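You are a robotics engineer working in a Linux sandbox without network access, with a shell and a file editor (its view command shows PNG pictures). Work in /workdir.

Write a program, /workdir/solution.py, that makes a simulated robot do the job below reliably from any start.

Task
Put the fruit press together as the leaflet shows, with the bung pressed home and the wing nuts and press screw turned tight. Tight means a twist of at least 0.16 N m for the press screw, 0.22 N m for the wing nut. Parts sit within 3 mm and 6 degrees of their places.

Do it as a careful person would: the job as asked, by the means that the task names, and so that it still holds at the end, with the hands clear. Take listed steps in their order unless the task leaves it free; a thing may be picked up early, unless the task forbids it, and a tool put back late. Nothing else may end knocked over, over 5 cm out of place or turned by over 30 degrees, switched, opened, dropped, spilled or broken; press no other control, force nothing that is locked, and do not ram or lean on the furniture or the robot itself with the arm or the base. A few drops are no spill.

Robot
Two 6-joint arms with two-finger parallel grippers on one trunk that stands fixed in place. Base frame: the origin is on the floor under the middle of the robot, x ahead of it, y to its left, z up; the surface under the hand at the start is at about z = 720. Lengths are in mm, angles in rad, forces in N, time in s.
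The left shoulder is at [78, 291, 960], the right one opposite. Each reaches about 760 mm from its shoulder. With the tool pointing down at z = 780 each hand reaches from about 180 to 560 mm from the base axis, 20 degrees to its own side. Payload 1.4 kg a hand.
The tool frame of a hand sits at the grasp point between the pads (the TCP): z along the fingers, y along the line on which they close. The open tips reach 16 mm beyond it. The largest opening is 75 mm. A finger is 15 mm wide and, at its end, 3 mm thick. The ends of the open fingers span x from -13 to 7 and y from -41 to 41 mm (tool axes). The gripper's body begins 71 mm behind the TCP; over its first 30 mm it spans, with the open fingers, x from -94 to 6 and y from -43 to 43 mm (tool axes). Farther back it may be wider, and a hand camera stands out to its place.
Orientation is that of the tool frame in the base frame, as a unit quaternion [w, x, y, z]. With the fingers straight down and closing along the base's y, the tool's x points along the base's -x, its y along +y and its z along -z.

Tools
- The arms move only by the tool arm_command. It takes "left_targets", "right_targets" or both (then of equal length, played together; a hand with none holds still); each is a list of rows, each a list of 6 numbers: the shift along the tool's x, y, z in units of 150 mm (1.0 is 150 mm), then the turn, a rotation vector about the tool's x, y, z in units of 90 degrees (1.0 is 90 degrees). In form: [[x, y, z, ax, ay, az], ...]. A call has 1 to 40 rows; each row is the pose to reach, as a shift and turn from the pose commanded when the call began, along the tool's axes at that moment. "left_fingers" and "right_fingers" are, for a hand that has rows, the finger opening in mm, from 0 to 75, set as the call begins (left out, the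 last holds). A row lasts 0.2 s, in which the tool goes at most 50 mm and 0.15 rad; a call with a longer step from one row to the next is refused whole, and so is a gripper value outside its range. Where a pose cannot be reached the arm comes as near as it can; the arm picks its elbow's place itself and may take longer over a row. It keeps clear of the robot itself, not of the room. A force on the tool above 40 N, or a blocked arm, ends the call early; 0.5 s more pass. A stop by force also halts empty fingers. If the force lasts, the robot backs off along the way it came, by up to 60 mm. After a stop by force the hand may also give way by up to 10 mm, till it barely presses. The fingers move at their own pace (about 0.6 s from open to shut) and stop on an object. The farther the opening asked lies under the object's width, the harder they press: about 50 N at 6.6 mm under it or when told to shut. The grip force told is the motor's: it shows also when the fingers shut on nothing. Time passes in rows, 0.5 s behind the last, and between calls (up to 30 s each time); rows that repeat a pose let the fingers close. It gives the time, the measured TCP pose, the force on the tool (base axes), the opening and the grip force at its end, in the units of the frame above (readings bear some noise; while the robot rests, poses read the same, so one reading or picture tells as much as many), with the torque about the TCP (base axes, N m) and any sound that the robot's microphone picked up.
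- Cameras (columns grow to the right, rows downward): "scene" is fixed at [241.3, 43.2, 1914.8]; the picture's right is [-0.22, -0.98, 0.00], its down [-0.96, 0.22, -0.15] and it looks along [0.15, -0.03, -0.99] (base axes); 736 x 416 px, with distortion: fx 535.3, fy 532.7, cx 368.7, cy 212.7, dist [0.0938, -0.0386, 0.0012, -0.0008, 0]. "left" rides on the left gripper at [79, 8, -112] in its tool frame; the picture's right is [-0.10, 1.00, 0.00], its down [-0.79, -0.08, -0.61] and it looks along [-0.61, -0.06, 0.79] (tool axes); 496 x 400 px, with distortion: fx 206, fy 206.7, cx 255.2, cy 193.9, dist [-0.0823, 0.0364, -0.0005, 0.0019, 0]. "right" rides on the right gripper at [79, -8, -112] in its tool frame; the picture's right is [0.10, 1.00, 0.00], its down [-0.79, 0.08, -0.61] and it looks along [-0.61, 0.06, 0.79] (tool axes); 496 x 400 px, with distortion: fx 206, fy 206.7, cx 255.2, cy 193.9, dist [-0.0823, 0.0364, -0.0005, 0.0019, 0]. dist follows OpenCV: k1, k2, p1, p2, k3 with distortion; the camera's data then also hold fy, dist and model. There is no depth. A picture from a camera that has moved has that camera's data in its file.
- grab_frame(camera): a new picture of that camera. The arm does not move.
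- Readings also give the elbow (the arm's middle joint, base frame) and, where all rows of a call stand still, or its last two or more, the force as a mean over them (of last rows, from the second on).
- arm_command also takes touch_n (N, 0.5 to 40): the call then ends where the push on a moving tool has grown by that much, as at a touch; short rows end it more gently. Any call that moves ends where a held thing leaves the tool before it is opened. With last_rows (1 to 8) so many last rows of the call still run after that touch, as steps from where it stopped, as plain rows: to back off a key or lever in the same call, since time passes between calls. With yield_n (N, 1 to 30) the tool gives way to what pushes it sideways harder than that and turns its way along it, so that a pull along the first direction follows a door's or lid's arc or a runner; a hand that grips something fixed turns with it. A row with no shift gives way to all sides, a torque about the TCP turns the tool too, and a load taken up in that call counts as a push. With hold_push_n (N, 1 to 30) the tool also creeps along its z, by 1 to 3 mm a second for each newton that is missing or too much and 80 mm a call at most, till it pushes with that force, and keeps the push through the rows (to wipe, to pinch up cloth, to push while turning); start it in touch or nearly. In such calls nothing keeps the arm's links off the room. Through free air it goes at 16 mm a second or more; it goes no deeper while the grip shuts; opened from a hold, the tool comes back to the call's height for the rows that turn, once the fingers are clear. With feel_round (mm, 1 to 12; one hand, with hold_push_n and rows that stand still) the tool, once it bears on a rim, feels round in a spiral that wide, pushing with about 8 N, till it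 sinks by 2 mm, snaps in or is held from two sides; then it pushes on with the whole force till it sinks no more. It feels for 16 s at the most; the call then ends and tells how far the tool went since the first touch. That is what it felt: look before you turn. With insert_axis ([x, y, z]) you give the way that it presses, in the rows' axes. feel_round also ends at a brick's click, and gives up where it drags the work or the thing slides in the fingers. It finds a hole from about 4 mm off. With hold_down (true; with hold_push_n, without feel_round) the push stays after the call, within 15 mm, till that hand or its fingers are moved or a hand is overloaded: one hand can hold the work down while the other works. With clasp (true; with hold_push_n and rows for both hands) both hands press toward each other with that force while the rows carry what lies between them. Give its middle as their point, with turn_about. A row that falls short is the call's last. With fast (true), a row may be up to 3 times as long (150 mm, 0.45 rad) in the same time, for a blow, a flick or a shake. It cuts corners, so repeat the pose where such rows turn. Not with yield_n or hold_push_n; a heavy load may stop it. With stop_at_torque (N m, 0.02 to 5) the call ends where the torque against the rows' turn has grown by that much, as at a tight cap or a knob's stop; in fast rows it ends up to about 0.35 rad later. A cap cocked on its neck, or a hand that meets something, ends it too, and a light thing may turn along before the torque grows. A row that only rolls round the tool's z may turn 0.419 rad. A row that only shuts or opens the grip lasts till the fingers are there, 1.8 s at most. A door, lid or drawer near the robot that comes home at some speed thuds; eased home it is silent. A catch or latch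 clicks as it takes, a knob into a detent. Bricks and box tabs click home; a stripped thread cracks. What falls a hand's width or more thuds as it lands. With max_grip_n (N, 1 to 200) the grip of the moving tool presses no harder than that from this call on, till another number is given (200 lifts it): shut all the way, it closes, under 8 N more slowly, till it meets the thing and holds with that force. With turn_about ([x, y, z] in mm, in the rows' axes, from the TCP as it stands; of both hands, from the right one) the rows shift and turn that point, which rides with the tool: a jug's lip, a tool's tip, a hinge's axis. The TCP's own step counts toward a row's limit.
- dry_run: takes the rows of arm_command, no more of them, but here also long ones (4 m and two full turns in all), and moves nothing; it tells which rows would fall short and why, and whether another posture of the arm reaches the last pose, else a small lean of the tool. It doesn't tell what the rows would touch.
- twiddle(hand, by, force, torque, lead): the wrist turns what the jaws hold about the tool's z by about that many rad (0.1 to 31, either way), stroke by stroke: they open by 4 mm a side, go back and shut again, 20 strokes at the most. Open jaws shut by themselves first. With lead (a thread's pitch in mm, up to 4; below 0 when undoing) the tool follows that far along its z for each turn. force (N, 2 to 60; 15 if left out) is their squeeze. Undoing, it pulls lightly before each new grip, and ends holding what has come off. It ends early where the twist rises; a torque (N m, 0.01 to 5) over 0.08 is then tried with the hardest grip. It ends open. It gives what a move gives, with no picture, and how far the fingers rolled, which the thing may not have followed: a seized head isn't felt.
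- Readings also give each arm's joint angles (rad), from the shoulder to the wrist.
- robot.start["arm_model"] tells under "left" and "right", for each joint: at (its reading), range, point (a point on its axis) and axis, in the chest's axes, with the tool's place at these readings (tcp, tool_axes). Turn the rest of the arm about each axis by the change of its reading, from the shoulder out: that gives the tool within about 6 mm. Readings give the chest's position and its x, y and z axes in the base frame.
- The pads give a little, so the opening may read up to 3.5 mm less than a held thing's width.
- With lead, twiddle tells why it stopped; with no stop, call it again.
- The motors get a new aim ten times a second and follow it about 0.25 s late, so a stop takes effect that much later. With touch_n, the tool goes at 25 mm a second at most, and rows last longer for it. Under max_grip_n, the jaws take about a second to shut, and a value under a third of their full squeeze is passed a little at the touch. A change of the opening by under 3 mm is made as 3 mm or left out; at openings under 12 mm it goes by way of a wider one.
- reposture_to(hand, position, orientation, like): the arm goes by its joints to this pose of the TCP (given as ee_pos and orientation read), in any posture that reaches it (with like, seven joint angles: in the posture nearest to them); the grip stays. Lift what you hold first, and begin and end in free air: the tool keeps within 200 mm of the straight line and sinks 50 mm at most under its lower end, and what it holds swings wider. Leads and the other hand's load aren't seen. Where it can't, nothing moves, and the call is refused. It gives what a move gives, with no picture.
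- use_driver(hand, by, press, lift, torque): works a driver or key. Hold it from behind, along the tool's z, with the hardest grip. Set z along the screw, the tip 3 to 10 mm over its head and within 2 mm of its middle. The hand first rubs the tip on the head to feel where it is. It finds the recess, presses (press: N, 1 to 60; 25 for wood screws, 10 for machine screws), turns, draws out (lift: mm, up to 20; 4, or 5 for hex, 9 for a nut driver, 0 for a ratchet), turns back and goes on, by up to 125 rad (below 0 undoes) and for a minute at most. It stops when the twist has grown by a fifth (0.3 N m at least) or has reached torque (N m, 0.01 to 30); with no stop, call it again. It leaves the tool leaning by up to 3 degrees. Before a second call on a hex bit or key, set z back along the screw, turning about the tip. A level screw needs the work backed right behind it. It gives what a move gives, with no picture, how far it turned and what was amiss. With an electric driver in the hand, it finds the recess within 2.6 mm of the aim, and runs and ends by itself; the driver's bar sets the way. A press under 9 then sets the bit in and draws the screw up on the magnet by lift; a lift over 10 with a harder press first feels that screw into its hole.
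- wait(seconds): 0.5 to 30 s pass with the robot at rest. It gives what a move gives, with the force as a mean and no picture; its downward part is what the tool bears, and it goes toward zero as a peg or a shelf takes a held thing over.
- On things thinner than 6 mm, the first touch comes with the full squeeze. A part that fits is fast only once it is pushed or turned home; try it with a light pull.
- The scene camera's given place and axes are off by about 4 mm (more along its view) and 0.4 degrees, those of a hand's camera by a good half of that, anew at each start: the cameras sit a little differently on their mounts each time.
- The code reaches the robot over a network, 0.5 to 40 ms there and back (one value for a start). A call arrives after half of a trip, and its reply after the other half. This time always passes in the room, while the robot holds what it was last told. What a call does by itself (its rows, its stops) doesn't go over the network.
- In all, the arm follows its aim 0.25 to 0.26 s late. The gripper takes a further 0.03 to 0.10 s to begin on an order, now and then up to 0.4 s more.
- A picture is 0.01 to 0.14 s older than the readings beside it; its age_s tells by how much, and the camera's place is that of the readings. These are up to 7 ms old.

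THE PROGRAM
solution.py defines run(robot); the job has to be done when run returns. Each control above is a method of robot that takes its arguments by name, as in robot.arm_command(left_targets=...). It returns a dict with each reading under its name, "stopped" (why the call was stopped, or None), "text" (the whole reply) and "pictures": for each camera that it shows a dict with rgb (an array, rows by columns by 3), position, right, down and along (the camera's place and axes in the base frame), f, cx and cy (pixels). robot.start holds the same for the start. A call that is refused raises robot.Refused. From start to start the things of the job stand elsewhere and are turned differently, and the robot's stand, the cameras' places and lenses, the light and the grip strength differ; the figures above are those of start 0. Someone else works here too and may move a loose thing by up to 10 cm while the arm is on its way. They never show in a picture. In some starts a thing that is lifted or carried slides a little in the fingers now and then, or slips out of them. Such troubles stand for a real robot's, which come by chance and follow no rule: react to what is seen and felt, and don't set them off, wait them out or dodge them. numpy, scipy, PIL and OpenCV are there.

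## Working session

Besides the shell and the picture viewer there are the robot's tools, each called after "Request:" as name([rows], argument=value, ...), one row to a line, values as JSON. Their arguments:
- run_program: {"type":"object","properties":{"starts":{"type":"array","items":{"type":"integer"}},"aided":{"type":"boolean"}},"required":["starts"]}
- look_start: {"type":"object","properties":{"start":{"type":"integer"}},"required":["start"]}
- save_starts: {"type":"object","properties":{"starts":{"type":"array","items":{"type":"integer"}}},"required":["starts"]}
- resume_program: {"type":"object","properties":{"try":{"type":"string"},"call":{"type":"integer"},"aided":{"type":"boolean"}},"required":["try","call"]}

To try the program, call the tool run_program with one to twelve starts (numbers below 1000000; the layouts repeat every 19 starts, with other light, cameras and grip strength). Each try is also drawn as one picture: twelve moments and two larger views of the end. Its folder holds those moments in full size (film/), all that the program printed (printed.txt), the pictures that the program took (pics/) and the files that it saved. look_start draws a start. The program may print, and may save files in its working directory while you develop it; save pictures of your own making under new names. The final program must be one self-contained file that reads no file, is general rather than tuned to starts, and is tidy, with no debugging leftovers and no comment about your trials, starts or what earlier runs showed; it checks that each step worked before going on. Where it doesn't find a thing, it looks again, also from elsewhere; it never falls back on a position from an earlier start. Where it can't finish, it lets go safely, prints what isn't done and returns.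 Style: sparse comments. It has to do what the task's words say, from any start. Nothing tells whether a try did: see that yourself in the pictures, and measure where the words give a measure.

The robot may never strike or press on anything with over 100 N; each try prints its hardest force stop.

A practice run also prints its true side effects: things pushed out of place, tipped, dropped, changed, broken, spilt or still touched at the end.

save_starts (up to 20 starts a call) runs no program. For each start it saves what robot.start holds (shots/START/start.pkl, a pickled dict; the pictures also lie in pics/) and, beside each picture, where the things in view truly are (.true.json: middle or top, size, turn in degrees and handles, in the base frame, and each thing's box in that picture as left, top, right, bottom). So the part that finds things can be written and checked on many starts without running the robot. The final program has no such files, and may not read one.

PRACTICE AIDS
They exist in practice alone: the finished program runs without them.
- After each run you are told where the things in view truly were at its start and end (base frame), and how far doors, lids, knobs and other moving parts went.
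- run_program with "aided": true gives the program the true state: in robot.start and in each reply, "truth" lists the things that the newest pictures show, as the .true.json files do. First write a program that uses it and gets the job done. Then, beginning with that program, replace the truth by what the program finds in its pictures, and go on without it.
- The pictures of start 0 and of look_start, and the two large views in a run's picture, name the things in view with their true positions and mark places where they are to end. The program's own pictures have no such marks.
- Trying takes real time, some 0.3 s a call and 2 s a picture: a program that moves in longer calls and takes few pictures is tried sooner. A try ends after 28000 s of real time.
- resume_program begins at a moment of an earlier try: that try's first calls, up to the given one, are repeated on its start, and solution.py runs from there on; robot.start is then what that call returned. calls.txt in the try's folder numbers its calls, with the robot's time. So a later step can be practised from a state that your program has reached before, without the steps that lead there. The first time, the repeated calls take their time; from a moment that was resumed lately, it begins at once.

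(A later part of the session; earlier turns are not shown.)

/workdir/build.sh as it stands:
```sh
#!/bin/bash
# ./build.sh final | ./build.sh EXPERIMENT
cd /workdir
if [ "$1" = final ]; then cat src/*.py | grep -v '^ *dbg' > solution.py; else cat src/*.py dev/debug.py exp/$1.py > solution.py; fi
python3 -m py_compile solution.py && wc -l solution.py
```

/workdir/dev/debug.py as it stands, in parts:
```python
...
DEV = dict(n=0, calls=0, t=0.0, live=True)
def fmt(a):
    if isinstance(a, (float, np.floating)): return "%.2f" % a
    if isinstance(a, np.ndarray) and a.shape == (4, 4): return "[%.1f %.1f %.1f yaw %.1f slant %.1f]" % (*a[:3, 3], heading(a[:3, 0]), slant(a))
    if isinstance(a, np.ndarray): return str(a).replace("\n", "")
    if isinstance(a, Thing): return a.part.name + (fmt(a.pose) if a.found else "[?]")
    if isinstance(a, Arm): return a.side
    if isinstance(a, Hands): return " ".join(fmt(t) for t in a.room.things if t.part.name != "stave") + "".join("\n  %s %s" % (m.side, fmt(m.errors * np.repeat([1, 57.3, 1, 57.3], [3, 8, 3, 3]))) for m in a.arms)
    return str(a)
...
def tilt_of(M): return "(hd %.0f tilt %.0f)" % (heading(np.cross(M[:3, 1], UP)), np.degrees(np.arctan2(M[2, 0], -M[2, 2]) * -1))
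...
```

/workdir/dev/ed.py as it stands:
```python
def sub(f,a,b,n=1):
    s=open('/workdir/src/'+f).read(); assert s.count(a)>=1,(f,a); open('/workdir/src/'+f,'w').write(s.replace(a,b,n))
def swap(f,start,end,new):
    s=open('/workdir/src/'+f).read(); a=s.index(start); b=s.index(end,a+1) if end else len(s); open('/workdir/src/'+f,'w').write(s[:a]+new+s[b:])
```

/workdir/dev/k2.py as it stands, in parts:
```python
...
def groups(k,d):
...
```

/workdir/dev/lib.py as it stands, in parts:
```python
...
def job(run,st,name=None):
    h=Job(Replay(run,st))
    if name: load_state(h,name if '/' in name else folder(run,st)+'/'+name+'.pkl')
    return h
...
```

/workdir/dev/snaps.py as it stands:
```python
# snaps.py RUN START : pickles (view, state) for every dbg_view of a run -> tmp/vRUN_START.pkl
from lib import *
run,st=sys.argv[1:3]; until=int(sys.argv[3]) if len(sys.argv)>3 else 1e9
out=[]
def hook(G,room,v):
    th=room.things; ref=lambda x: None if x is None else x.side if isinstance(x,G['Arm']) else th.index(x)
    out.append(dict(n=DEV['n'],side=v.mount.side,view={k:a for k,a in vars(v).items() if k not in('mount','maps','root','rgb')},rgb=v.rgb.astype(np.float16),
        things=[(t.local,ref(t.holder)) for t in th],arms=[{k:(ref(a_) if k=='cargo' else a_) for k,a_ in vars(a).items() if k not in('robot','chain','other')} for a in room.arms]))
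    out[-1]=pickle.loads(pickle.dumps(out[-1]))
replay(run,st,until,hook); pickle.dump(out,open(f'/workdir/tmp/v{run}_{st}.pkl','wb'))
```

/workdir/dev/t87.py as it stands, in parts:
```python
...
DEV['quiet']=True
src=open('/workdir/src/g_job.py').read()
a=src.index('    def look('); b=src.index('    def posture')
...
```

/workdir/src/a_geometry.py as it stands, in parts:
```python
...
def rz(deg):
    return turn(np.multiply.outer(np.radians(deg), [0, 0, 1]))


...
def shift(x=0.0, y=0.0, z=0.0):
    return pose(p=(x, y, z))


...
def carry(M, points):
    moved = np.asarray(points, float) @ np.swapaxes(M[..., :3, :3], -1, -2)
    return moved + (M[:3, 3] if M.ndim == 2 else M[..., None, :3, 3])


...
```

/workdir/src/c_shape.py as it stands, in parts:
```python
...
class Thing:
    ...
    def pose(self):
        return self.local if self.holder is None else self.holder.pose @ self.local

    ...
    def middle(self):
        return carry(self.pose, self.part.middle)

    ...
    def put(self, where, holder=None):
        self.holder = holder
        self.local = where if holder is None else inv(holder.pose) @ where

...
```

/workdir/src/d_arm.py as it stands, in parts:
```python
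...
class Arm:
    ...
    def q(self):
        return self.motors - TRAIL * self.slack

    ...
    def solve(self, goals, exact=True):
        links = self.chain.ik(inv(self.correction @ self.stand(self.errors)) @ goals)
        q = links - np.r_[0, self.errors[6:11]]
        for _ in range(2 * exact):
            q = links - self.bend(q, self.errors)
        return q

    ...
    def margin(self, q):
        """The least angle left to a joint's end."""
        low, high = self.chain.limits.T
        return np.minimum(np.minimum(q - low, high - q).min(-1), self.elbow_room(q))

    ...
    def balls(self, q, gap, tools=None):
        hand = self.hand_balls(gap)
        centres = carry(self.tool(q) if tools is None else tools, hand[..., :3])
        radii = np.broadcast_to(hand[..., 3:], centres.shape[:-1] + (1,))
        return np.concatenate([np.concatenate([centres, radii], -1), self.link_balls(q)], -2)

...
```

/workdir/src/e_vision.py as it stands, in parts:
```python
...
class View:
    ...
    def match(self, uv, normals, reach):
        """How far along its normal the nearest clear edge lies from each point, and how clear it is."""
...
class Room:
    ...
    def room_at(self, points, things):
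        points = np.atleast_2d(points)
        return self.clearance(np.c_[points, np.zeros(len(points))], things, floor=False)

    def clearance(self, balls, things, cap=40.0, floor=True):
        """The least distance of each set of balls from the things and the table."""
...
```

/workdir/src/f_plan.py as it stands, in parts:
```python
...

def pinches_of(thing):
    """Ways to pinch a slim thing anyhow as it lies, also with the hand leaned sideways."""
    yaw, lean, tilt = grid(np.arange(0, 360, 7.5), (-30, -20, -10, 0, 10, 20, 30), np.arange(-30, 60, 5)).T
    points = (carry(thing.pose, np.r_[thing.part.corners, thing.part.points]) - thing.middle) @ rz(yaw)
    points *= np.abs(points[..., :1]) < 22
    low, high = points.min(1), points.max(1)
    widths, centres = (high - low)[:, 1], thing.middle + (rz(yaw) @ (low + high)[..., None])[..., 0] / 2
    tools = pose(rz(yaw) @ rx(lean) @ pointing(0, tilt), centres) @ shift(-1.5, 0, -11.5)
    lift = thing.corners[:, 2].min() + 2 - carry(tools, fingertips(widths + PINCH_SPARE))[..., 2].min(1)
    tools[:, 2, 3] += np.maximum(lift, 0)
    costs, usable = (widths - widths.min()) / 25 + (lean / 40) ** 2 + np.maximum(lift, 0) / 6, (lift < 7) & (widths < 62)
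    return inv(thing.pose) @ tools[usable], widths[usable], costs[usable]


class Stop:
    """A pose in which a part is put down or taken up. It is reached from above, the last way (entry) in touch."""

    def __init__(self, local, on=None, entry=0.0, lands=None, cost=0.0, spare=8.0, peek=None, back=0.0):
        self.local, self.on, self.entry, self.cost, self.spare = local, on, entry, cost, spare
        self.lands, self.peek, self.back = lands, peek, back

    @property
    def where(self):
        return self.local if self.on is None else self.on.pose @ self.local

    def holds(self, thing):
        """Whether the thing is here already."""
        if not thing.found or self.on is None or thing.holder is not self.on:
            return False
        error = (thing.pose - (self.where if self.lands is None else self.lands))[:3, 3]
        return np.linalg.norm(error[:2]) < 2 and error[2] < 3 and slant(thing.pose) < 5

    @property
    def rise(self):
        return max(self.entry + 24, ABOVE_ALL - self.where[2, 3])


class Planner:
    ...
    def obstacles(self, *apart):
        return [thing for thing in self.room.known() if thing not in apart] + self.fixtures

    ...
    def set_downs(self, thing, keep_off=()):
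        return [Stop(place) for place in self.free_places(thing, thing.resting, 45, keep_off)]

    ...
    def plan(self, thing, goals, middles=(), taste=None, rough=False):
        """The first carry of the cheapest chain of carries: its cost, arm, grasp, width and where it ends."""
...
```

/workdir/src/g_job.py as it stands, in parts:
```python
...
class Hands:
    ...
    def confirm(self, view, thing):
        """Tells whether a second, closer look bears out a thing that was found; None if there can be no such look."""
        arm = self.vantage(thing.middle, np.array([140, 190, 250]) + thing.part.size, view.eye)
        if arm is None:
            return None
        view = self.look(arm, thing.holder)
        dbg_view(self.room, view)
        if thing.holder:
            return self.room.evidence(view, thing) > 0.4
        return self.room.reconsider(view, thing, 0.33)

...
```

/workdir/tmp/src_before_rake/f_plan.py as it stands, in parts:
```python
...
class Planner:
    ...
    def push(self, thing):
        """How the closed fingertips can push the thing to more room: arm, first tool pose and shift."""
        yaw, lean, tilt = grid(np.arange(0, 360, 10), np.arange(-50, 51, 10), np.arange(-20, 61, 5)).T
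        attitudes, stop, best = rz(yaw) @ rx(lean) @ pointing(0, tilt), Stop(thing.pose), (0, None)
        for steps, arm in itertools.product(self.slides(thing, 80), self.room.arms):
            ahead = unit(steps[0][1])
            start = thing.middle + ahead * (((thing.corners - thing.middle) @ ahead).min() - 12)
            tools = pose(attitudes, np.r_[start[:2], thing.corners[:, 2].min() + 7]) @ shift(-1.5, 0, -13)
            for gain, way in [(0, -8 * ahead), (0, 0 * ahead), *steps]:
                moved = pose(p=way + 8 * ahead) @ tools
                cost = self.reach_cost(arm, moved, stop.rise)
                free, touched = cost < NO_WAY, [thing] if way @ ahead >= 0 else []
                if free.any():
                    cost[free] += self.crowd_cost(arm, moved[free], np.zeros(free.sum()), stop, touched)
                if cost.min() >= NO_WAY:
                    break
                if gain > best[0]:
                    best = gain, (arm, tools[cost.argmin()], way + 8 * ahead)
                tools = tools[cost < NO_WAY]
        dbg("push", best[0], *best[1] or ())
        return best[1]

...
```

```bash
cd /workdir/dev && cat > t92.py <<'E'
# nuts moved by up to 10 cm: is there a way?
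from lib import *
DEV['quiet']=True
run,st,state,cx,cy=int(sys.argv[1]),int(sys.argv[2]),sys.argv[3],float(sys.argv[4]),float(sys.argv[5])
h=job(run,st,state); room,P=h.room,h.planner
nut=min(h.nuts,key=lambda n:np.linalg.norm(n.middle[:2]-[cx,cy])); lie=nut.pose.copy(); print(fmt(nut))
rng=np.random.default_rng(1); n=0; bad=0
while n<int(sys.argv[6]):
    r,a=rng.uniform(30,100),rng.uniform(0,360)
    M=pose(rz(rng.uniform(-30,30))@lie[:3,:3],np.r_[cx+r*np.cos(np.radians(a)),cy+r*np.sin(np.radians(a)),lie[2,3]])
    nut.put(M)
    if room.room_at(carry(M,nut.part.points),P.obstacles(nut))<8 or M[0,3]>770: continue
    n+=1
    p=P.plan(nut,P.set_downs(nut)); q=p or P.plan(nut,P.set_downs(nut),rough=True)
    if not p: print(fmt(nut),'pinch' if q else 'NONE',flush=True); bad+=q is None
print(n,bad)
E
(python3 t92.py 65 43 s16 651 -34 60 > ../tmp/o1.txt 2>&1 &) ; python3 t92.py 58 31 s15 726 -106 60 > ../tmp/o2.txt 2>&1; sleep 20; cat ../tmp/o1.txt ../tmp/o2.txt
```

```text
wing nut[650.6 -33.9 728.1 yaw -86.5 slant 90.0]
wing nut[713.7 -54.2 728.1 yaw -107.9 slant 90.0] pinch
wing nut[614.5 55.2 728.1 yaw -91.1 slant 90.0] pinch
wing nut[651.7 -65.9 728.1 yaw -84.2 slant 90.0] pinch
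wing nut[663.7 -85.5 728.1 yaw -98.3 slant 90.0] pinch
wing nut[692.1 12.1 728.1 yaw -92.3 slant 90.0] NONE
wing nut[647.6 10.1 728.1 yaw -71.5 slant 90.0] pinch
wing nut[601.6 -29.4 728.1 yaw -57.7 slant 90.0] NONE
wing nut[677.3 7.8 728.1 yaw -58.3 slant 90.0] pinch
wing nut[700.4 10.0 728.1 yaw -79.1 slant 90.0] NONE
wing nut[587.0 -89.0 728.1 yaw -61.5 slant 90.0] pinch
wing nut[618.8 -39.9 728.1 yaw -88.9 slant 90.0] pinch
wing nut[681.5 45.4 728.1 yaw -68.4 slant 90.0] pinch
wing nut[688.8 -12.7 728.1 yaw -65.2 slant 90.0] pinch
wing nut[700.1 -31.8 728.1 yaw -77.8 slant 90.0] pinch
wing nut[692.2 -103.1 728.1 yaw -99.6 slant 90.0] pinch
wing nut[708.0 45.0 728.1 yaw -87.6 slant 90.0] pinch
wing nut[656.5 -80.9 728.1 yaw -103.8 slant 90.0] pinch
wing nut[621.6 -4.7 728.1 yaw -97.5 slant 90.0] NONE
wing nut[685.0 36.6 728.1 yaw -92.7 slant 90.0] pinch
wing nut[648.6 -3.7 728.1 yaw -91.2 slant 90.0] pinch
wing nut[625.9 -61.8 728.1 yaw -93.7 slant 90.0] pinch
wing nut[655.3 65.6 728.1 yaw -101.1 slant 90.0] pinch
wing nut[649.3 1.1 728.1 yaw -70.7 slant 90.0] pinch
wing nut[705.5 23.0 728.1 yaw -93.9 slant 90.0] NONE
wing nut[620.7 -85.2 728.1 yaw -89.2 slant 90.0] pinch
wing nut[689.0 -94.1 728.1 yaw -72.9 slant 90.0] pinch
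wing nut[661.9 2.1 728.1 yaw -99.5 slant 90.0] pinch
wing nut[630.9 14.0 728.1 yaw -81.9 slant 90.0] NONE
wing nut[582.8 -81.6 728.1 yaw -61.4 slant 90.0] pinch
wing nut[665.9 28.4 728.1 yaw -108.5 slant 90.0] pinch
wing nut[665.3 -97.8 728.1 yaw -98.8 slant 90.0] pinch
wing nut[714.4 28.9 728.1 yaw -72.5 slant 90.0] NONE
wing nut[617.3 -7.0 728.1 yaw -102.6 slant 90.0] NONE
wing nut[695.0 -37.3 728.1 yaw -71.0 slant 90.0] pinch
wing nut[616.2 -76.9 728.1 yaw -93.6 slant 90.0] pinch
wing nut[714.5 -45.5 728.1 yaw -99.4 slant 90.0] pinch
wing nut[654.8 -89.3 728.1 yaw -114.9 slant 90.0] pinch
wing nut[657.7 4.4 728.1 yaw -82.8 slant 90.0] pinch
wing nut[661.2 -83.1 728.1 yaw -101.4 slant 90.0] pinch
wing nut[685.3 -42.2 728.1 yaw -84.1 slant 90.0] pinch
wing nut[663.5 -4.1 728.1 yaw -76.0 slant 90.0] pinch
wing nut[689.0 24.7 728.1 yaw -59.4 slant 90.0] NONE
wing nut[610.3 -36.6 728.1 yaw -107.9 slant 90.0] NONE
60 10
wing nut[727.2 -110.5 728.4 yaw -101.1 slant 90.0]
wing nut[689.5 -16.8 728.4 yaw -105.7 slant 90.0] pinch
wing nut[652.0 -58.5 728.4 yaw -98.2 slant 90.0] pinch
wing nut[726.7 -137.9 728.4 yaw -98.8 slant 90.0] pinch
wing nut[738.7 -157.5 728.4 yaw -112.9 slant 90.0] pinch
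wing nut[710.6 -202.1 728.4 yaw -98.7 slant 90.0] pinch
wing nut[693.8 -111.9 728.4 yaw -103.6 slant 90.0] pinch
wing nut[704.3 -132.7 728.4 yaw -80.0 slant 90.0] pinch
wing nut[743.1 -142.6 728.4 yaw -90.1 slant 90.0] pinch
wing nut[767.2 -175.1 728.4 yaw -114.2 slant 90.0] NONE
wing nut[644.1 -62.8 728.4 yaw -95.8 slant 90.0] pinch
wing nut[711.3 -134.1 728.4 yaw -76.0 slant 90.0] pinch
wing nut[731.5 -152.9 728.4 yaw -118.4 slant 90.0] pinch
wing nut[696.6 -76.7 728.4 yaw -112.1 slant 90.0] pinch
wing nut[700.9 -133.8 728.4 yaw -108.3 slant 90.0] pinch
wing nut[674.1 -120.6 728.4 yaw -119.4 slant 90.0] pinch
wing nut[764.0 -166.1 728.4 yaw -87.5 slant 90.0] NONE
wing nut[673.3 -88.3 728.4 yaw -109.1 slant 90.0] pinch
wing nut[705.9 -58.0 728.4 yaw -96.5 slant 90.0] pinch
wing nut[741.1 -202.8 728.4 yaw -83.7 slant 90.0] pinch
wing nut[647.7 -106.2 728.4 yaw -126.5 slant 90.0] pinch
wing nut[740.3 -169.8 728.4 yaw -113.4 slant 90.0] pinch
wing nut[646.5 -49.5 728.4 yaw -113.4 slant 90.0] pinch
wing nut[692.3 -79.0 728.4 yaw -117.2 slant 90.0] pinch
wing nut[657.5 -49.4 728.4 yaw -72.7 slant 90.0] pinch
wing nut[700.4 -175.2 728.4 yaw -99.8 slant 90.0] pinch
wing nut[770.0 -109.3 728.4 yaw -85.6 slant 90.0] NONE
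wing nut[669.3 -107.4 728.4 yaw -130.1 slant 90.0] pinch
wing nut[648.9 -77.0 728.4 yaw -118.6 slant 90.0] pinch
wing nut[751.0 -174.0 728.4 yaw -93.3 slant 90.0] pinch
wing nut[729.8 -161.3 728.4 yaw -129.5 slant 90.0] pinch
wing nut[683.5 -61.8 728.4 yaw -102.5 slant 90.0] pinch
wing nut[740.8 -161.2 728.4 yaw -94.8 slant 90.0] pinch
wing nut[716.0 -195.7 728.4 yaw -95.0 slant 90.0] pinch
wing nut[736.2 -155.1 728.4 yaw -116.1 slant 90.0] pinch
wing nut[760.3 -114.2 728.4 yaw -98.7 slant 90.0] NONE
wing nut[685.3 -108.6 728.4 yaw -122.5 slant 90.0] pinch
wing nut[753.9 -198.7 728.4 yaw -90.8 slant 90.0] pinch
wing nut[701.6 -76.6 728.4 yaw -125.5 slant 90.0] pinch
wing nut[666.7 -152.9 728.4 yaw -129.1 slant 90.0] pinch
wing nut[702.2 -161.2 728.4 yaw -121.8 slant 90.0] pinch
wing nut[687.2 -82.9 728.4 yaw -103.3 slant 90.0] pinch
wing nut[688.6 -22.0 728.4 yaw -129.8 slant 90.0] pinch
wing nut[728.1 -203.4 728.4 yaw -110.9 slant 90.0] pinch
wing nut[696.3 -80.4 728.4 yaw -110.8 slant 90.0] pinch
wing nut[646.4 -61.4 728.4 yaw -126.2 slant 90.0] pinch
wing nut[657.8 -171.9 728.4 yaw -124.1 slant 90.0] pinch
wing nut[688.9 -97.9 728.4 yaw -125.6 slant 90.0] pinch
60 4
```

```bash
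cd /workdir/dev && cat > t93.py <<'E'
from lib import *
import re,textwrap
DEV['quiet']=True
src=open('/workdir/src/f_plan.py').read(); a=src.index('def pinches_of'); b=src.index('class Stop')
for run,st,state,f in ((65,43,'s16','o1'),(58,31,'s15','o2')):
    h=job(run,st,state); room,P=h.room,h.planner
    L=open(f'../tmp/{f}.txt').read().split('\n'); g=lambda l:[float(v) for v in re.match(r'wing nut\[(\S+) (\S+) (\S+) yaw (\S+)',l).groups()]
    x0=g(L[0]); nut=min(h.nuts,key=lambda n:np.linalg.norm(n.middle[:2]-x0[:2])); lie=nut.pose.copy()
    for l in L:
        if 'NONE' not in l: continue
        x,y,z,yaw=g(l); nut.put(pose(rz(yaw-x0[3])@lie[:3,:3],[x,y,z])); out=l[:36]
        for lean,tilt in (('(-30, -20, -10, 0, 10, 20, 30)','np.arange(-50, 70, 5)'),('np.arange(-50, 51, 10)','np.arange(-30, 60, 5)'),('np.arange(-50, 51, 10)','np.arange(-50, 70, 5)')):
            exec(src[a:b].replace('(-30, -20, -10, 0, 10, 20, 30)',lean).replace('np.arange(-30, 60, 5)',tilt),globals())
            t=time.time(); q=P.plan(nut,P.set_downs(nut),rough=True)
            out+=' | '+('none' if q is None else '%.1f %s %s %.0f'%(q[0],q[1].side,tilt_of(nut.pose@q[2]),np.degrees(np.arcsin((nut.pose@q[2])[2,1]))))+' %.1fs'%(time.time()-t)
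        print(out,flush=True)
E
python3 t93.py
```

```text
wing nut[692.1 12.1 728.1 yaw -92.3  | none 0.5s | none 0.4s | none 0.4s
wing nut[601.6 -29.4 728.1 yaw -57.7 | none 1.0s | none 1.0s | none 1.0s
wing nut[700.4 10.0 728.1 yaw -79.1  | none 0.4s | none 0.4s | none 0.4s
wing nut[621.6 -4.7 728.1 yaw -97.5  | none 0.9s | none 0.9s | none 0.9s
wing nut[705.5 23.0 728.1 yaw -93.9  | none 0.4s | none 0.4s | none 0.4s
wing nut[630.9 14.0 728.1 yaw -81.9  | none 0.7s | none 0.8s | none 0.7s
wing nut[714.4 28.9 728.1 yaw -72.5  | none 0.4s | none 0.4s | none 0.3s
wing nut[617.3 -7.0 728.1 yaw -102.6 | none 0.8s | none 0.8s | none 0.9s
wing nut[689.0 24.7 728.1 yaw -59.4  | none 0.4s | none 0.5s | none 0.5s
wing nut[610.3 -36.6 728.1 yaw -107. | none 0.9s | none 0.9s | none 1.0s
wing nut[767.2 -175.1 728.4 yaw -114 | none 0.4s | none 0.4s | none 0.3s
wing nut[764.0 -166.1 728.4 yaw -87. | none 0.4s | none 0.3s | none 0.3s
wing nut[770.0 -109.3 728.4 yaw -85. | none 0.4s | none 0.3s | none 0.4s
wing nut[760.3 -114.2 728.4 yaw -98. | none 0.4s | none 0.3s | none 0.3s
```

```bash
cd /workdir/dev && cat > t94.py <<'E'
from lib import *
DEV['quiet']=True
h=job(65,43,'s16'); room,P=h.room,h.planner
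nut=min(h.nuts,key=lambda n:np.linalg.norm(n.middle[:2]-[651,-34])); lie=nut.pose.copy()
for x,y,yaw in ((621.6,-4.7,-97.5),(630.9,14,-81.9),(601.6,-29.4,-57.7),(692.1,12.1,-92.3),(700,10,-79)):
    nut.put(pose(rz(yaw+86.5)@lie[:3,:3],[x,y,728.1])); print(x,y)
    G,W,C=pinches_of(nut); T=nut.pose@G; stop=Stop(nut.pose)
    for arm in h.arms:
        m=np.minimum(arm.margin(arm.solve(T,exact=False)),arm.margin(arm.solve(shift(z=stop.rise)@T,exact=False))); ok=np.flatnonzero(m>0.07)
        print(' ',arm.side,len(T),len(ok),'best margin %.2f'%m.max())
        if not len(ok): continue
        R=[]
        for z in (0,12,37,62,87,112,127):
            L=shift(z=z)@T[ok]; balls=np.delete(arm.balls(arm.solve(L,exact=False),W[ok]+9,L),np.s_[-13:-8],1)
            R.append([room.clearance(balls,[o],20,floor=False) for o in (h.base,h.leaflet,h.cage,h.ram,h.rack)])
        R=np.array(R); worst=R.min((0,1))
        for k in np.argsort(-worst)[:3]: print('    ',tilt_of(T[ok[k]]),'m %.2f'%m[ok[k]],'by thing',R[:,:,k].min(0).round(0),'by height',R[:,:,k].min(1).round(0))
E
python3 t94.py; sed -n 140,281p ../src/d_arm.py
```

```text
621.6 -4.7
  left 3176 156 best margin 0.82
     (hd -67 tilt 55) m 0.31 by thing [-6. 20. -8. 14. 20.] by height [-8. -8. -4.  8. 20. 20. 20.]
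     (hd 83 tilt -30) m 0.11 by thing [-8. 20. -1. 20. 20.] by height [-8. -3. -0. 12. 20. 20. 20.]
     (hd 83 tilt -25) m 0.08 by thing [-9. 20. -5. 16. 20.] by height [-9. -5. -3. 11. 20. 20. 20.]
  right 3176 172 best margin 0.81
     (hd 90 tilt 55) m 0.23 by thing [-4. 20. -1. 20. -3.] by height [-4. -3.  8. 20. 20. 20. 20.]
     (hd 60 tilt 55) m 0.59 by thing [-6. 20.  1. 20. -5.] by height [-6. -5.  3. 12. 20. 20. 20.]
     (hd 60 tilt 50) m 0.38 by thing [-6. 20.  1. 20. -5.] by height [-6. -3.  6. 14. 20. 20. 20.]
630.9 14
  left 3176 150 best margin 0.85
     (hd -68 tilt 55) m 0.18 by thing [-2. 20. 11. 20. 20.] by height [-2.  3. 12. 20. 20. 20. 20.]
     (hd -83 tilt 55) m 0.39 by thing [-2. 20. -1. 20. 20.] by height [-2.  3. 12. 20. 20. 20. 20.]
     (hd -83 tilt 50) m 0.24 by thing [-3. 20. -3. 20. 20.] by height [-3.  3. 12. 20. 20. 20. 20.]
  right 3176 128 best margin 0.77
     (hd 60 tilt 50) m 0.17 by thing [-4. 20. -2. 20. 10.] by height [-4. -2.  4. 16. 20. 20. 20.]
     (hd -90 tilt -30) m 0.20 by thing [-4. 20.  3. 20. 20.] by height [-4.  1.  3. 15. 20. 20. 20.]
     (hd -90 tilt -25) m 0.19 by thing [-5. 20. -1. 20. 20.] by height [-5. -1.  1. 15. 20. 20. 20.]
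601.6 -29.4
  left 3172 147 best margin 0.77
     (hd 15 tilt 55) m 0.35 by thing [-18.  20. -19. -16.  20.] by height [-19. -19. -16. -15.  -4.  17.  20.]
     (hd -75 tilt 50) m 0.59 by thing [ -7.  20. -19. -14.  20.] by height [-19. -19. -19.  -6.  11.  20.  20.]
     (hd -60 tilt 50) m 0.38 by thing [-10.  20. -20.  -1.  20.] by height [-20. -20. -13.   3.   6.   6.   6.]
  right 3172 356 best margin 0.89
     (hd -30 tilt 15) m 0.14 by thing [ 3. 20. -0.  6. 20.] by height [-0.  5. 10. 20. 20. 20. 20.]
     (hd -68 tilt -15) m 0.08 by thing [-1. 20. 20. 12. 10.] by height [-1. -1.  4. 20. 20. 20. 20.]
     (hd -75 tilt -20) m 0.35 by thing [-3. 20. 20. 20.  3.] by height [-3. -3.  4. 20. 20. 20. 20.]
692.1 12.1
  left 3172 33 best margin 0.48
     (hd -38 tilt 50) m 0.22 by thing [-3. 20. 18. 20. 20.] by height [-3.  8. 20. 20. 20. 20. 20.]
     (hd -45 tilt 50) m 0.20 by thing [-5. 20. 20. 20. 20.] by height [-5.  7. 20. 20. 20. 20. 20.]
     (hd -53 tilt 55) m 0.10 by thing [-5. 20. 20. 20. 20.] by height [-5.  3. 20. 20. 20. 20. 20.]
  right 3172 18 best margin 0.37
     (hd 60 tilt 55) m 0.11 by thing [-3. 20. 20. 20. 11.] by height [-3.  5. 20. 20. 20. 20. 20.]
     (hd 38 tilt 55) m 0.16 by thing [-4. 20. 20. 20. 20.] by height [-4.  4. 15. 20. 20. 20. 20.]
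     (hd 53 tilt 55) m 0.28 by thing [-9. 20. 20. 20. 20.] by height [-9. -2. 14. 20. 20. 20. 20.]
700 10
  left 3164 18 best margin 0.37
     (hd -30 tilt 55) m 0.36 by thing [-10.  20.   8.  20.  20.] by height [-10. -10.   3.  16.  17.  20.  20.]
     (hd -38 tilt 55) m 0.08 by thing [-10.  20.  20.  20.  20.] by height [-10.  -2.  17.  20.  20.  20.  20.]
     (hd -38 tilt 55) m 0.37 by thing [-14.  20.  14.  20.  20.] by height [-14.  -4.  12.  20.  20.  20.  20.]
  right 3164 14 best margin 0.28
     (hd 53 tilt 55) m 0.18 by thing [-8. 20. 20. 20. 18.] by height [-8.  1. 20. 20. 20. 20. 20.]
     (hd 30 tilt 55) m 0.15 by thing [-9. 20. 20. 20. 20.] by height [-9. -1.  7. 20. 20. 20. 20.]
     (hd 45 tilt 55) m 0.26 by thing [-13.  20.  20.  20.  20.] by height [-13.  -4.  13.  20.  20.  20.  20.]
        half = np.asarray(gap, float)[..., None, None] / 2
        finger = FINGER + half * [0, 1, 0, 0]
        fixed = np.broadcast_to(np.r_[PALM, self.stalk], finger.shape[:-2] + (len(PALM) + len(self.stalk), 4))
        return np.concatenate([finger, finger * [1, -1, 1, 1], fixed], -2)

    def link_balls(self, q):
        _, points, axes = self.chain.frames(q)
        shoulder, elbow, wrist, yaw, roll = (points[..., j, :] for j in range(1, 6))
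        motor = yaw + 0.8 * axes[..., 4, :] * ((yaw - roll) * axes[..., 4, :]).sum(-1, keepdims=True)
        centres = [a + t * (b - a) for a, b in ((shoulder, elbow), (elbow, wrist)) for t in (0.2, 0.4, 0.6, 0.8, 1)]
        centres = carry(self.stand(self.errors), np.stack(centres + [(wrist + yaw) / 2, motor, roll], -2))
        return np.concatenate([centres, np.full(centres.shape[:-1] + (1,), 42.0)], -1)

    def balls(self, q, gap, tools=None):
        hand = self.hand_balls(gap)
        centres = carry(self.tool(q) if tools is None else tools, hand[..., :3])
        radii = np.broadcast_to(hand[..., 3:], centres.shape[:-1] + (1,))
        return np.concatenate([np.concatenate([centres, radii], -1), self.link_balls(q)], -2)

    def trunk_room(self, q):
        """How far the hand and the forearm keep from the robot's trunk, as the controller reckons it."""
        balls = np.delete(self.balls(q, self.gap, self.chain.fk(q)), np.s_[-13:-8], -2)
        return ((np.abs(balls[..., :3]) - TRUNK).max(-1) - balls[..., 3]).min(-1)

    def send(self, aims, fingers=None, **options):
        """Plays joint aims as rows."""
        poses, aims = [self.chain.fk(self.aim)], np.clip(aims, *(self.chain.limits + [0.01, -0.01]).T)
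        for goal in self.chain.fk(aims):
            step = offset(inv(poses[-1]) @ goal)
            n = int(max(np.linalg.norm(step[:3]) / 48, np.linalg.norm(step[3:]) / 0.145)) + 1
            poses += list(between(poses[-1], goal, np.arange(1, n + 1) / n))
        if fingers is not None:
            options[self.side + "_fingers"] = float(np.clip(fingers, 0, 75))
        for i in range(0, len(poses) - 1, 40):
            rows = offset(inv(poses[i]) @ np.array(poses[i + 1:i + 41])) / np.repeat([150, np.pi / 2], 3)
            try:
                reply = self.robot.arm_command(**{self.side + "_targets": rows.tolist()}, **options)
            except self.robot.Refused:
                reply = {"stopped": True}
            if reply["stopped"] or any("reach" in key for key in reply):
                self.reset()
                self.other.reset()
                raise Failed("the arm was stopped")
            self.note(reply)
        self.aim = aims[-1]

    def reset(self):
        """A stop drops the aims of both arms. This gives the arm a known aim again, where it is."""
        self.note(self.robot.wait(seconds=0.5))
        self.aim, self.way = self.motors.copy(), np.zeros(6)
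        here = self.chain.fk(self.aim)
        with contextlib.suppress(self.robot.Refused):
            self.note(self.robot.reposture_to(
                hand=self.side, position=here[:3, 3].tolist(), like=np.insert(self.aim, 2, 0).tolist(),
                orientation=np.roll(Rotation.from_matrix(here[:3, :3]).as_quat(), 1).tolist()))

    def strain(self, path, point, force):
        """By how much the joints' aims must lead for a point of the tool to bear on something."""
        levers = self.chain.jacobian(path, carry(self.chain.fk(path), [point])[:, 0])
        return (1e-3 * np.asarray(force)[..., None] * levers[:, :3]).sum(1) / STIFFNESS

    def follow(self, path, push=None, free=True, rest=1, **options):
        """Goes through joint poses, one a row, leading the joints by their friction, the load and the push."""
        path = np.array(path)
        strain = self.strain(path, *push) if push else np.zeros_like(path)
        if self.cargo:
            strain += self.strain(path, carry(self.cargo.local, self.cargo.part.middle), self.cargo.part.weight * UP)
        path, strain = (np.r_[rows, [rows[-1]] * rest] for rows in (path, strain))
        before, loads = self.motors, self.chain.loads(path)
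        aims = path + self.sag + strain - YIELD * loads
        leads = self.friction + TRAIL + RUB * np.abs(strain * STIFFNESS - loads)
        for aim, lead, step in zip(aims, leads, np.diff(path, axis=0, prepend=[self.q])):
            self.way = np.clip(self.way + step / 0.001, -1, 1)
            aim += self.way * lead
        recent = np.r_[[self.q], path][-rest - 6:]
        travelled = np.abs(recent[-1] - recent[0]) > 0.015
        self.send(aims, **options)
        self.slack = np.where(travelled, self.way, np.clip(self.slack + (self.motors - before) / TRAIL, -1, 1))
        dbg_weigh(self, path, travelled, free)
        if free:
            short = np.clip(path[-1] - self.q, -0.015, 0.015) * (np.abs(self.way) > 0.99)
            self.sag = np.clip(0.9 * self.sag + 0.3 * short, -0.012, 0.012)
            self.friction += 0.06 * travelled * self.way * short

    def sweep(self, corners, pace=40.0, **options):
        """Goes through corners in joint space, easing in and out."""
        corners = np.array([self.q, *corners])
        fine = np.vstack([np.linspace(a, b, 12, endpoint=False) for a, b in zip(corners, corners[1:])] + [corners[-1:]])
        poses = self.chain.fk(fine)
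        steps = offset(inv(poses[:-1]) @ poses[1:])
        rows = np.maximum(np.linalg.norm(steps[:, :3], axis=1), 300 * np.linalg.norm(steps[:, 3:], axis=1)) / pace
        length = np.r_[0, np.cumsum(rows + 1e-9)]
        n = int(length[-1] + 2.5)
        speed = np.minimum(1, np.minimum((np.arange(n) + 1) / 2, (n - np.arange(n)) / 3.5))
        marks = np.cumsum(speed) / speed.sum() * length[-1]
        self.follow(np.transpose([np.interp(marks, length, joint) for joint in fine.T]), **options)

    def line(self, goal, pace=12.0, **options):
        """Goes straight to the goal, but keeps within reach and off the trunk."""
        n = 4 + int(6 * np.linalg.norm(displacement(self.pose, goal)[3:]))
        poses = between(self.pose, goal, np.arange(1, n + 1) / n)
        inward = unit((self.chain.shoulder - goal[:3, 3]) * [1, 1, 0])
        for _ in range(80):
            path = self.solve(poses)
            far, near = self.elbow_room(path) < 0.03, self.trunk_room(path) < 0
            if not (far | near).any():
                break
            poses[far, :3, 3] += inward
            poses[near, 0, 3] += 1
        self.sweep(np.clip(path, *self.chain.limits.T), pace, **options)

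    def miss(self, goal, point=(0, 0, 0)):
        return carry(goal, point) - carry(self.pose, point)

    def settle(self, goal, within=0.8, point=(0, 0, 0), tries=4, free=True):
        """Creeps on till the point of the tool is where the goal has it."""
        for _ in range(tries):
            error = np.r_[self.miss(goal, point), displacement(self.pose, goal)[3:]] * np.repeat([1, 80], 3)
            if np.linalg.norm(error[:2]) < within and np.abs(error[2:]).max() < 2 * within:
                return
            J = self.chain.jacobian(self.q, carry(self.pose, point)) * np.repeat([1, 80], 3)[:, None]
            options = []
            for used in itertools.product((False, True), repeat=6):
                step = np.zeros(6)
                step[list(used)] = np.linalg.lstsq(J[:, list(used)], error, rcond=None)[0]
                left = ((error - J @ step) ** 2 @ [1, 1, 0.25, 1, 1, 1]
                        + (0.002 * J[:, list(used)]).T ** 2 @ [1, 1, 0.25, 1, 1, 1] @ np.ones(sum(used)))
                if self.margin(self.q + step) >= min(self.margin(self.q), 0.02):
                    options.append((left, step))
            step = min(options, key=lambda option: option[0])[1]
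            if not step.any():
                return
            self.way[step == 0] *= 0.5
            self.follow([self.q + step], free=free, rest=2)

    def relax(self, fingers=None, **options):
        """Takes the spring out of the joints."""
        self.way = np.zeros(6)
        self.send([self.motors + self.sag - YIELD * self.chain.loads(self.q)] * 2, fingers, **options)

    def fingers(self, opening, **options):
        self.send([self.aim], opening, **options)
```

```bash
cd /workdir && PYTHONPATH=dev python3 - <<'E'
from ed import *
sub('g_job.py','np.array([140, 190, 250]) + thing.part.size','np.array([140, 190, 250, 310]) + thing.part.size')
E
./build.sh e1
```

```text
2788 solution.py
```

Request:
run_program(starts=[45,46,47,48,49,50])

```text
start 45: the program ran to its end; ended at 1828 s after 1117 calls; force stops 0; side effects: none; picture: runs/066_start45/film.png
truly, at the start (base frame, mm): strainer disc middle [360.0, 425.0, 730.0], turned 169.0 degrees; basket cage middle [525.0, 307.0, 756.0], turned 66.0 degrees; stave middle [496.0, -132.0, 773.0], turned 0.0 degrees; stave middle [496.0, -174.0, 773.0], turned 0.0 degrees; stave middle [496.0, -216.0, 773.0], turned 0.0 degrees; stave middle [496.0, -258.0, 773.0], turned 0.0 degrees; stave middle [540.0, -132.0, 773.0], turned 0.0 degrees; stave middle [540.0, -174.0, 773.0], turned 0.0 degrees; stave middle [540.0, -216.0, 773.0], turned 0.0 degrees; stave middle [540.0, -258.0, 773.0], turned 0.0 degrees; stave middle [584.0, -132.0, 773.0], turned 0.0 degrees; stave middle [584.0, -174.0, 773.0], turned 0.0 degrees; stave middle [584.0, -216.0, 773.0], turned 0.0 degrees; stave middle [584.0, -258.0, 773.0], turned 0.0 degrees; press ram middle [329.0, 251.0,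 764.0], turned -89.0 degrees; cross beam middle [373.0, 54.0, 733.0], turned -68.0 degrees
truly, at the end (base frame, mm): strainer disc middle [495.0, 61.0, 756.0], turned 169.0 degrees; basket cage middle [495.0, 60.0, 782.0], turned 90.0 degrees; stave middle [481.0, 6.0, 795.0], turned -105.0 degrees; stave middle [549.0, 45.0, 795.0], turned -15.0 degrees; stave middle [510.0, 114.0, 795.0], turned -105.0 degrees; stave middle [441.0, 74.0, 795.0], turned -15.0 degrees; stave middle [510.0, 6.0, 795.0], turned -75.0 degrees; stave middle [481.0, 114.0, 795.0], turned -75.0 degrees; stave middle [534.0, 19.0, 795.0], turned -45.0 degrees; stave middle [456.0, 100.0, 795.0], turned -45.0 degrees; stave middle [535.0, 100.0, 795.0], turned 45.0 degrees; stave middle [455.0, 20.0, 795.0], turned 45.0 degrees; stave middle [549.0, 74.0, 795.0], turned 15.0 degrees; stave middle [441.0, 46.0, 795.0], turned 15.0 degrees; press ram middle [495.0, 60.0, 810.0], turned -91.0 degrees; cross beam middle [495.0, 60.0, 887.0], turned -89.0 degrees
The press is put together.

start 46: the program ran to its end; ended at 1961 s after 1156 calls; force stops 0; side effects: none; picture: runs/066_start46/film.png
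truly, at the start (base frame, mm): strainer disc middle [352.0, 483.0, 730.0], turned 44.0 degrees; basket cage middle [506.0, 410.0, 756.0], turned -90.0 degrees; stave middle [496.0, -82.0, 773.0], turned 0.0 degrees; stave middle [496.0, -124.0, 773.0], turned 0.0 degrees; stave middle [496.0, -166.0, 773.0], turned 0.0 degrees; stave middle [496.0, -208.0, 773.0], turned 0.0 degrees; stave middle [540.0, -82.0, 773.0], turned 0.0 degrees; stave middle [540.0, -124.0, 773.0], turned 0.0 degrees; stave middle [540.0, -166.0, 773.0], turned 0.0 degrees; stave middle [540.0, -208.0, 773.0], turned 0.0 degrees; stave middle [584.0, -82.0, 773.0], turned 0.0 degrees; stave middle [584.0, -124.0, 773.0], turned 0.0 degrees; stave middle [584.0, -166.0, 773.0], turned 0.0 degrees; stave middle [584.0, -208.0, 773.0], turned 0.0 degrees; press ram middle [350.0, 304.0, 764.0], turned 17.0 degrees; cross beam middle [337.0, 115.0, 733.0], turned -87.0 degrees
truly, at the end (base frame, mm): basket cage middle [495.0, 110.0, 782.0], turned -90.0 degrees; stave middle [534.0, 150.0, 795.0], turned 45.0 degrees; stave middle [480.0, 56.0, 795.0], turned -105.0 degrees; stave middle [441.0, 124.0, 795.0], turned -15.0 degrees; stave middle [549.0, 125.0, 795.0], turned 15.0 degrees; stave middle [509.0, 164.0, 795.0], turned 75.0 degrees; stave middle [480.0, 164.0, 795.0], turned 105.0 degrees; stave middle [509.0, 56.0, 795.0], turned -75.0 degrees; stave middle [455.0, 70.0, 795.0], turned 45.0 degrees; stave middle [441.0, 96.0, 795.0], turned 15.0 degrees; stave middle [535.0, 71.0, 795.0], turned -44.0 degrees; stave middle [455.0, 149.0, 795.0], turned -45.0 degrees; press ram middle [495.0, 111.0, 810.0], turned 25.0 degrees; cross beam middle [495.0, 109.0, 887.0],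 turned -90.0 degrees; wing nut middle [495.0, 210.0, 900.0], turned 6.0 degrees; wing nut middle [495.0, 10.0, 900.0], turned -21.0 degrees
The press is put together.

start 47: the program ran to its end; ended at 1862 s after 1142 calls; force stops 0; side effects: none; picture: runs/066_start47/film.png
truly, at the start (base frame, mm): strainer disc middle [357.0, 316.0, 730.0], turned -2.0 degrees; basket cage middle [542.0, 191.0, 756.0], turned -117.0 degrees; stave middle [496.0, -232.0, 773.0], turned 0.0 degrees; stave middle [496.0, -274.0, 773.0], turned 0.0 degrees; stave middle [496.0, -316.0, 773.0], turned 0.0 degrees; stave middle [496.0, -358.0, 773.0], turned 0.0 degrees; stave middle [540.0, -232.0, 773.0], turned 0.0 degrees; stave middle [540.0, -274.0, 773.0], turned 0.0 degrees; stave middle [540.0, -316.0, 773.0], turned 0.0 degrees; stave middle [540.0, -358.0, 773.0], turned 0.0 degrees; stave middle [584.0, -232.0, 773.0], turned 0.0 degrees; stave middle [584.0, -274.0, 773.0], turned 0.0 degrees; stave middle [584.0, -316.0, 773.0], turned 0.0 degrees; stave middle [584.0, -358.0, 773.0], turned 0.0 degrees; press ram middle [355.0, 144.0, 764.0], turned 142.0 degrees; cross beam middle [354.0, -90.0, 733.0], turned -82.0 degrees
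truly, at the end (base frame, mm): strainer disc middle [495.0, -40.0, 756.0], turned 2.0 degrees; basket cage middle [495.0, -40.0, 782.0], turned -90.0 degrees; stave middle [509.0, 14.0, 795.0], turned -105.0 degrees; stave middle [440.0, -26.0, 795.0], turned -15.0 degrees; stave middle [480.0, 14.0, 795.0], turned 105.0 degrees; stave middle [480.0, -95.0, 795.0], turned 75.0 degrees; stave middle [549.0, -55.0, 795.0], turned -15.0 degrees; stave middle [510.0, -95.0, 795.0], turned -75.0 degrees; stave middle [454.0, -1.0, 795.0], turned -45.0 degrees; stave middle [534.0, -80.0, 795.0], turned -44.0 degrees; stave middle [534.0, 0.0, 795.0], turned 45.0 degrees; stave middle [441.0, -55.0, 795.0], turned 15.0 degrees; stave middle [456.0, -80.0, 795.0], turned 45.0 degrees; stave middle [549.0, -26.0, 795.0], turned 15.0 degrees; press ram middle [495.0, -39.0, 810.0], turned 144.0 degrees; cross beam middle [494.0, -40.0, 887.0], turned -90.0 degrees
The press is put together.

start 48: the program ran to its end; ended at 1844 s after 1114 calls; force stops 0; side effects: none; picture: runs/066_start48/film.png
truly, at the start (base frame, mm): strainer disc middle [389.0, 358.0, 730.0], turned 7.0 degrees; basket cage middle [565.0, 361.0, 756.0], turned 100.0 degrees; stave middle [496.0, -132.0, 773.0], turned 0.0 degrees; stave middle [496.0, -174.0, 773.0], turned 0.0 degrees; stave middle [496.0, -216.0, 773.0], turned 0.0 degrees; stave middle [496.0, -258.0, 773.0], turned 0.0 degrees; stave middle [540.0, -132.0, 773.0], turned 0.0 degrees; stave middle [540.0, -174.0, 773.0], turned 0.0 degrees; stave middle [540.0, -216.0, 773.0], turned 0.0 degrees; stave middle [540.0, -258.0, 773.0], turned 0.0 degrees; stave middle [584.0, -132.0, 773.0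], turned 0.0 degrees; stave middle [584.0, -174.0, 773.0], turned 0.0 degrees; stave middle [584.0, -216.0, 773.0], turned 0.0 degrees; stave middle [584.0, -258.0, 773.0], turned 0.0 degrees; press ram middle [420.0, 168.0, 764.0], turned -62.0 degrees; cross beam middle [302.0, 154.0, 733.0], turned 81.0 degrees
truly, at the end (base frame, mm): strainer disc middle [495.0, 61.0, 756.0], turned 3.0 degrees; basket cage middle [495.0, 60.0, 782.0], turned 90.0 degrees; stave middle [481.0, 5.0, 795.0], turned -105.0 degrees; stave middle [510.0, 114.0, 795.0], turned -105.0 degrees; stave middle [549.0, 45.0, 795.0], turned -15.0 degrees; stave middle [509.0, 5.0, 795.0], turned -75.0 degrees; stave middle [441.0, 74.0, 795.0], turned -15.0 degrees; stave middle [480.0, 114.0, 795.0], turned -75.0 degrees; stave middle [534.0, 20.0, 795.0], turned -45.0 degrees; stave middle [456.0, 100.0, 795.0], turned -47.0 degrees; stave middle [534.0, 99.0, 795.0], turned 45.0 degrees; stave middle [455.0, 20.0, 795.0], turned 45.0 degrees; stave middle [549.0, 74.0, 795.0], turned 15.0 degrees; stave middle [441.0, 45.0, 795.0], turned 15.0 degrees; press ram middle [494.0, 59.0, 810.0], turned -63.0 degrees; cross beam middle [495.0, 59.0, 887.0], turned 90.0 degrees
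The press is put together.

start 49: the program ran to its end; ended at 1956 s after 1178 calls; force stops 0; side effects: none; picture: runs/066_start49/film.png
truly, at the start (base frame, mm): strainer disc middle [433.0, 456.0, 730.0], turned 40.0 degrees; basket cage middle [546.0, 291.0, 756.0], turned 176.0 degrees; stave middle [496.0, -82.0, 773.0], turned 0.0 degrees; stave middle [496.0, -124.0, 773.0], turned 0.0 degrees; stave middle [496.0, -166.0, 773.0], turned 0.0 degrees; stave middle [496.0, -208.0, 773.0], turned 0.0 degrees; stave middle [540.0, -82.0, 773.0], turned 0.0 degrees; stave middle [540.0, -124.0, 773.0], turned 0.0 degrees; stave middle [540.0, -166.0, 773.0], turned 0.0 degrees; stave middle [540.0, -208.0, 773.0], turned 0.0 degrees; stave middle [584.0, -82.0, 773.0], turned 0.0 degrees; stave middle [584.0, -124.0, 773.0], turned 0.0 degrees; stave middle [584.0, -166.0, 773.0], turned 0.0 degrees; stave middle [584.0, -208.0, 773.0], turned 0.0 degrees; press ram middle [376.0, 286.0, 764.0], turned -79.0 degrees; cross beam middle [310.0, 69.0, 733.0], turned -82.0 degrees
truly, at the end (base frame, mm): basket cage middle [495.0, 110.0, 782.0], turned -90.0 degrees; stave middle [535.0, 149.0, 795.0], turned 45.0 degrees; stave middle [480.0, 56.0, 795.0], turned -105.0 degrees; stave middle [549.0, 95.0, 795.0], turned -15.0 degrees; stave middle [441.0, 124.0, 795.0], turned -15.0 degrees; stave middle [549.0, 124.0, 795.0], turned 15.0 degrees; stave middle [510.0, 164.0, 795.0], turned 75.0 degrees; stave middle [480.0, 164.0, 795.0], turned -75.0 degrees; stave middle [509.0, 56.0, 795.0], turned -75.0 degrees; stave middle [456.0, 70.0, 795.0], turned 45.0 degrees; stave middle [441.0, 95.0, 795.0], turned 15.0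 degrees; stave middle [535.0, 70.0, 795.0], turned -45.0 degrees; stave middle [456.0, 149.0, 795.0], turned -45.0 degrees; press ram middle [495.0, 111.0, 810.0], turned -83.0 degrees; cross beam middle [495.0, 110.0, 887.0], turned -90.0 degrees; wing nut middle [495.0, 210.0, 900.0], turned 6.0 degrees
The press is put together.

start 50: the program ran to its end; ended at 2395 s after 1451 calls; force stops 0; side effects: none; picture: runs/066_start50/film.png
truly, at the start (base frame, mm): strainer disc middle [381.0, 402.0, 730.0], turned -38.0 degrees; basket cage middle [547.0, 223.0, 756.0], turned -113.0 degrees; stave middle [496.0, -182.0, 773.0], turned 0.0 degrees; stave middle [496.0, -224.0, 773.0], turned 0.0 degrees; stave middle [496.0, -266.0, 773.0], turned 0.0 degrees; stave middle [496.0, -308.0, 773.0], turned 0.0 degrees; stave middle [540.0, -182.0, 773.0], turned 0.0 degrees; stave middle [540.0, -224.0, 773.0], turned 0.0 degrees; stave middle [540.0, -266.0, 773.0], turned 0.0 degrees; stave middle [540.0, -308.0, 773.0], turned 0.0 degrees; stave middle [584.0, -182.0, 773.0], turned 0.0 degrees; stave middle [584.0, -224.0, 773.0], turned 0.0 degrees; stave middle [584.0, -266.0, 773.0], turned 0.0 degrees; stave middle [584.0, -308.0, 773.0], turned 0.0 degrees; press ram middle [371.0, 226.0, 764.0], turned 84.0 degrees; cross beam middle [388.0, 15.0, 733.0], turned -83.0 degrees
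truly, at the end (base frame, mm): strainer disc middle [495.0, 11.0, 756.0], turned -35.0 degrees; basket cage middle [496.0, 10.0, 782.0], turned -90.0 degrees; stave middle [481.0, -44.0, 795.0], turned -105.0 degrees; stave middle [510.0, 64.0, 795.0], turned -105.0 degrees; stave middle [441.0, 25.0, 795.0], turned -15.0 degrees; stave middle [481.0, 65.0, 795.0], turned -75.0 degrees; stave middle [549.0, -4.0, 795.0], turned -15.0 degrees; stave middle [510.0, -44.0, 795.0], turned -75.0 degrees; stave middle [535.0, -29.0, 795.0], turned -45.0 degrees; stave middle [456.0, 50.0, 795.0], turned -45.0 degrees; stave middle [535.0, 50.0, 795.0], turned 45.0 degrees; stave middle [455.0, -29.0, 795.0], turned 45.0 degrees; stave middle [550.0, 25.0, 795.0], turned 15.0 degrees; stave middle [441.0, -4.0, 795.0], turned 15.0 degrees; press ram middle [494.0, 9.0, 810.0], turned 76.0 degrees; cross beam middle [495.0, 11.0, 887.0], turned -90.0 degrees
The press is put together.
```

```bash
cd /workdir; for s in 45 46 47 48 49 50; do echo "== $s"; grep 'FAILED\|STOPPED\|MAKE\|RAKE\|CRASH' runs/066_start$s/log.txt | cut -c1-120 | head -30; grep 'gauge press screw' runs/066_start$s/log.txt | sed 's/.*\[[-0-9.]* [-0-9.]* \([0-9.]*\) yaw \([-0-9.]*\).*/\1(\2)/' | tr '\n' ' '; echo; grep -B5 'SAVE \(19\|20\)' runs/066_start$s/log.txt | grep twist | awk '{printf "%s ", $5}'; echo; done
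```

```text
== 45
864.2(15.1) 858.5(63.0) 855.2(-151.0) 
0.07 0.05 0.29 0.45 0.56 0.25 0.40 0.52 
== 46
550/113 939 STOPPED stopped in row 8 (left hand): the held thing left the tool; the commanded pose is now the measured o
554/113 943 FAILED the arm was stopped 
627/131 1070 STOPPED stopped in row 3 (left hand): the held thing left the tool; the commanded pose is now the measured 
631/131 1073 FAILED the arm was stopped 
864.2(-149.1) 857.2(-0.2) 854.8(46.3) 
0.08 0.08 0.13 0.36 0.51 0.49 0.59 
== 47
863.9(165.1) 856.4(169.6) 855.4(174.6) 
0.11 0.02 0.31 0.48 0.46 0.35 0.44 0.57 
== 48
439/95 752 FAILED the stave is not seated 
863.9(44.9) 859.6(37.4) 857.5(-171.6) 855.6(-126.5) 
0.05 0.07 0.15 0.44 0.58 0.31 0.44 0.51 0.66 
== 49
47/15 102 FAILED the bung lies otherwise 
863.7(-148.0) 856.5(-107.0) 854.6(44.7) 
0.39 0.51 0.33 0.44 0.55 
== 50
73/22 146 FAILED the bung is not where it was 
616/138 1039 STOPPED stopped in row 4 (right hand): the held thing left the tool; the commanded pose is now the measured
620/138 1042 FAILED the arm was stopped 
629/143 1054 FAILED the wing nut lies otherwise 
634/145 1062 FAILED the wing nut lies otherwise 
637/146 1067 FAILED the wing nut is not where it was 
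678/155 1136 STOPPED stopped in row 5 (right hand): the held thing left the tool; the commanded pose is now the measured
682/155 1140 FAILED the arm was stopped 
695/158 1165 FAILED the wing nut lies otherwise 
698/159 1172 FAILED the wing nut lies otherwise 
754/170 1272 STOPPED stopped in row 15 (right hand): the arm was blocked (forearm on something outside); the commanded p
757/170 1275 FAILED the arm was stopped 
784/174 1324 STOPPED stopped in row 5 (right hand): the held thing left the tool; the commanded pose is now the measured
788/174 1327 FAILED the arm was stopped 
816/181 1380 FAILED the wing nut was missed 
819/182 1387 FAILED the wing nut lies otherwise 
863.7(-150.8) 856.5(-121.5) 854.9(37.3) 
0.08 0.07 0.30 0.40 0.47 0.29 0.36 0.49 0.57 
```

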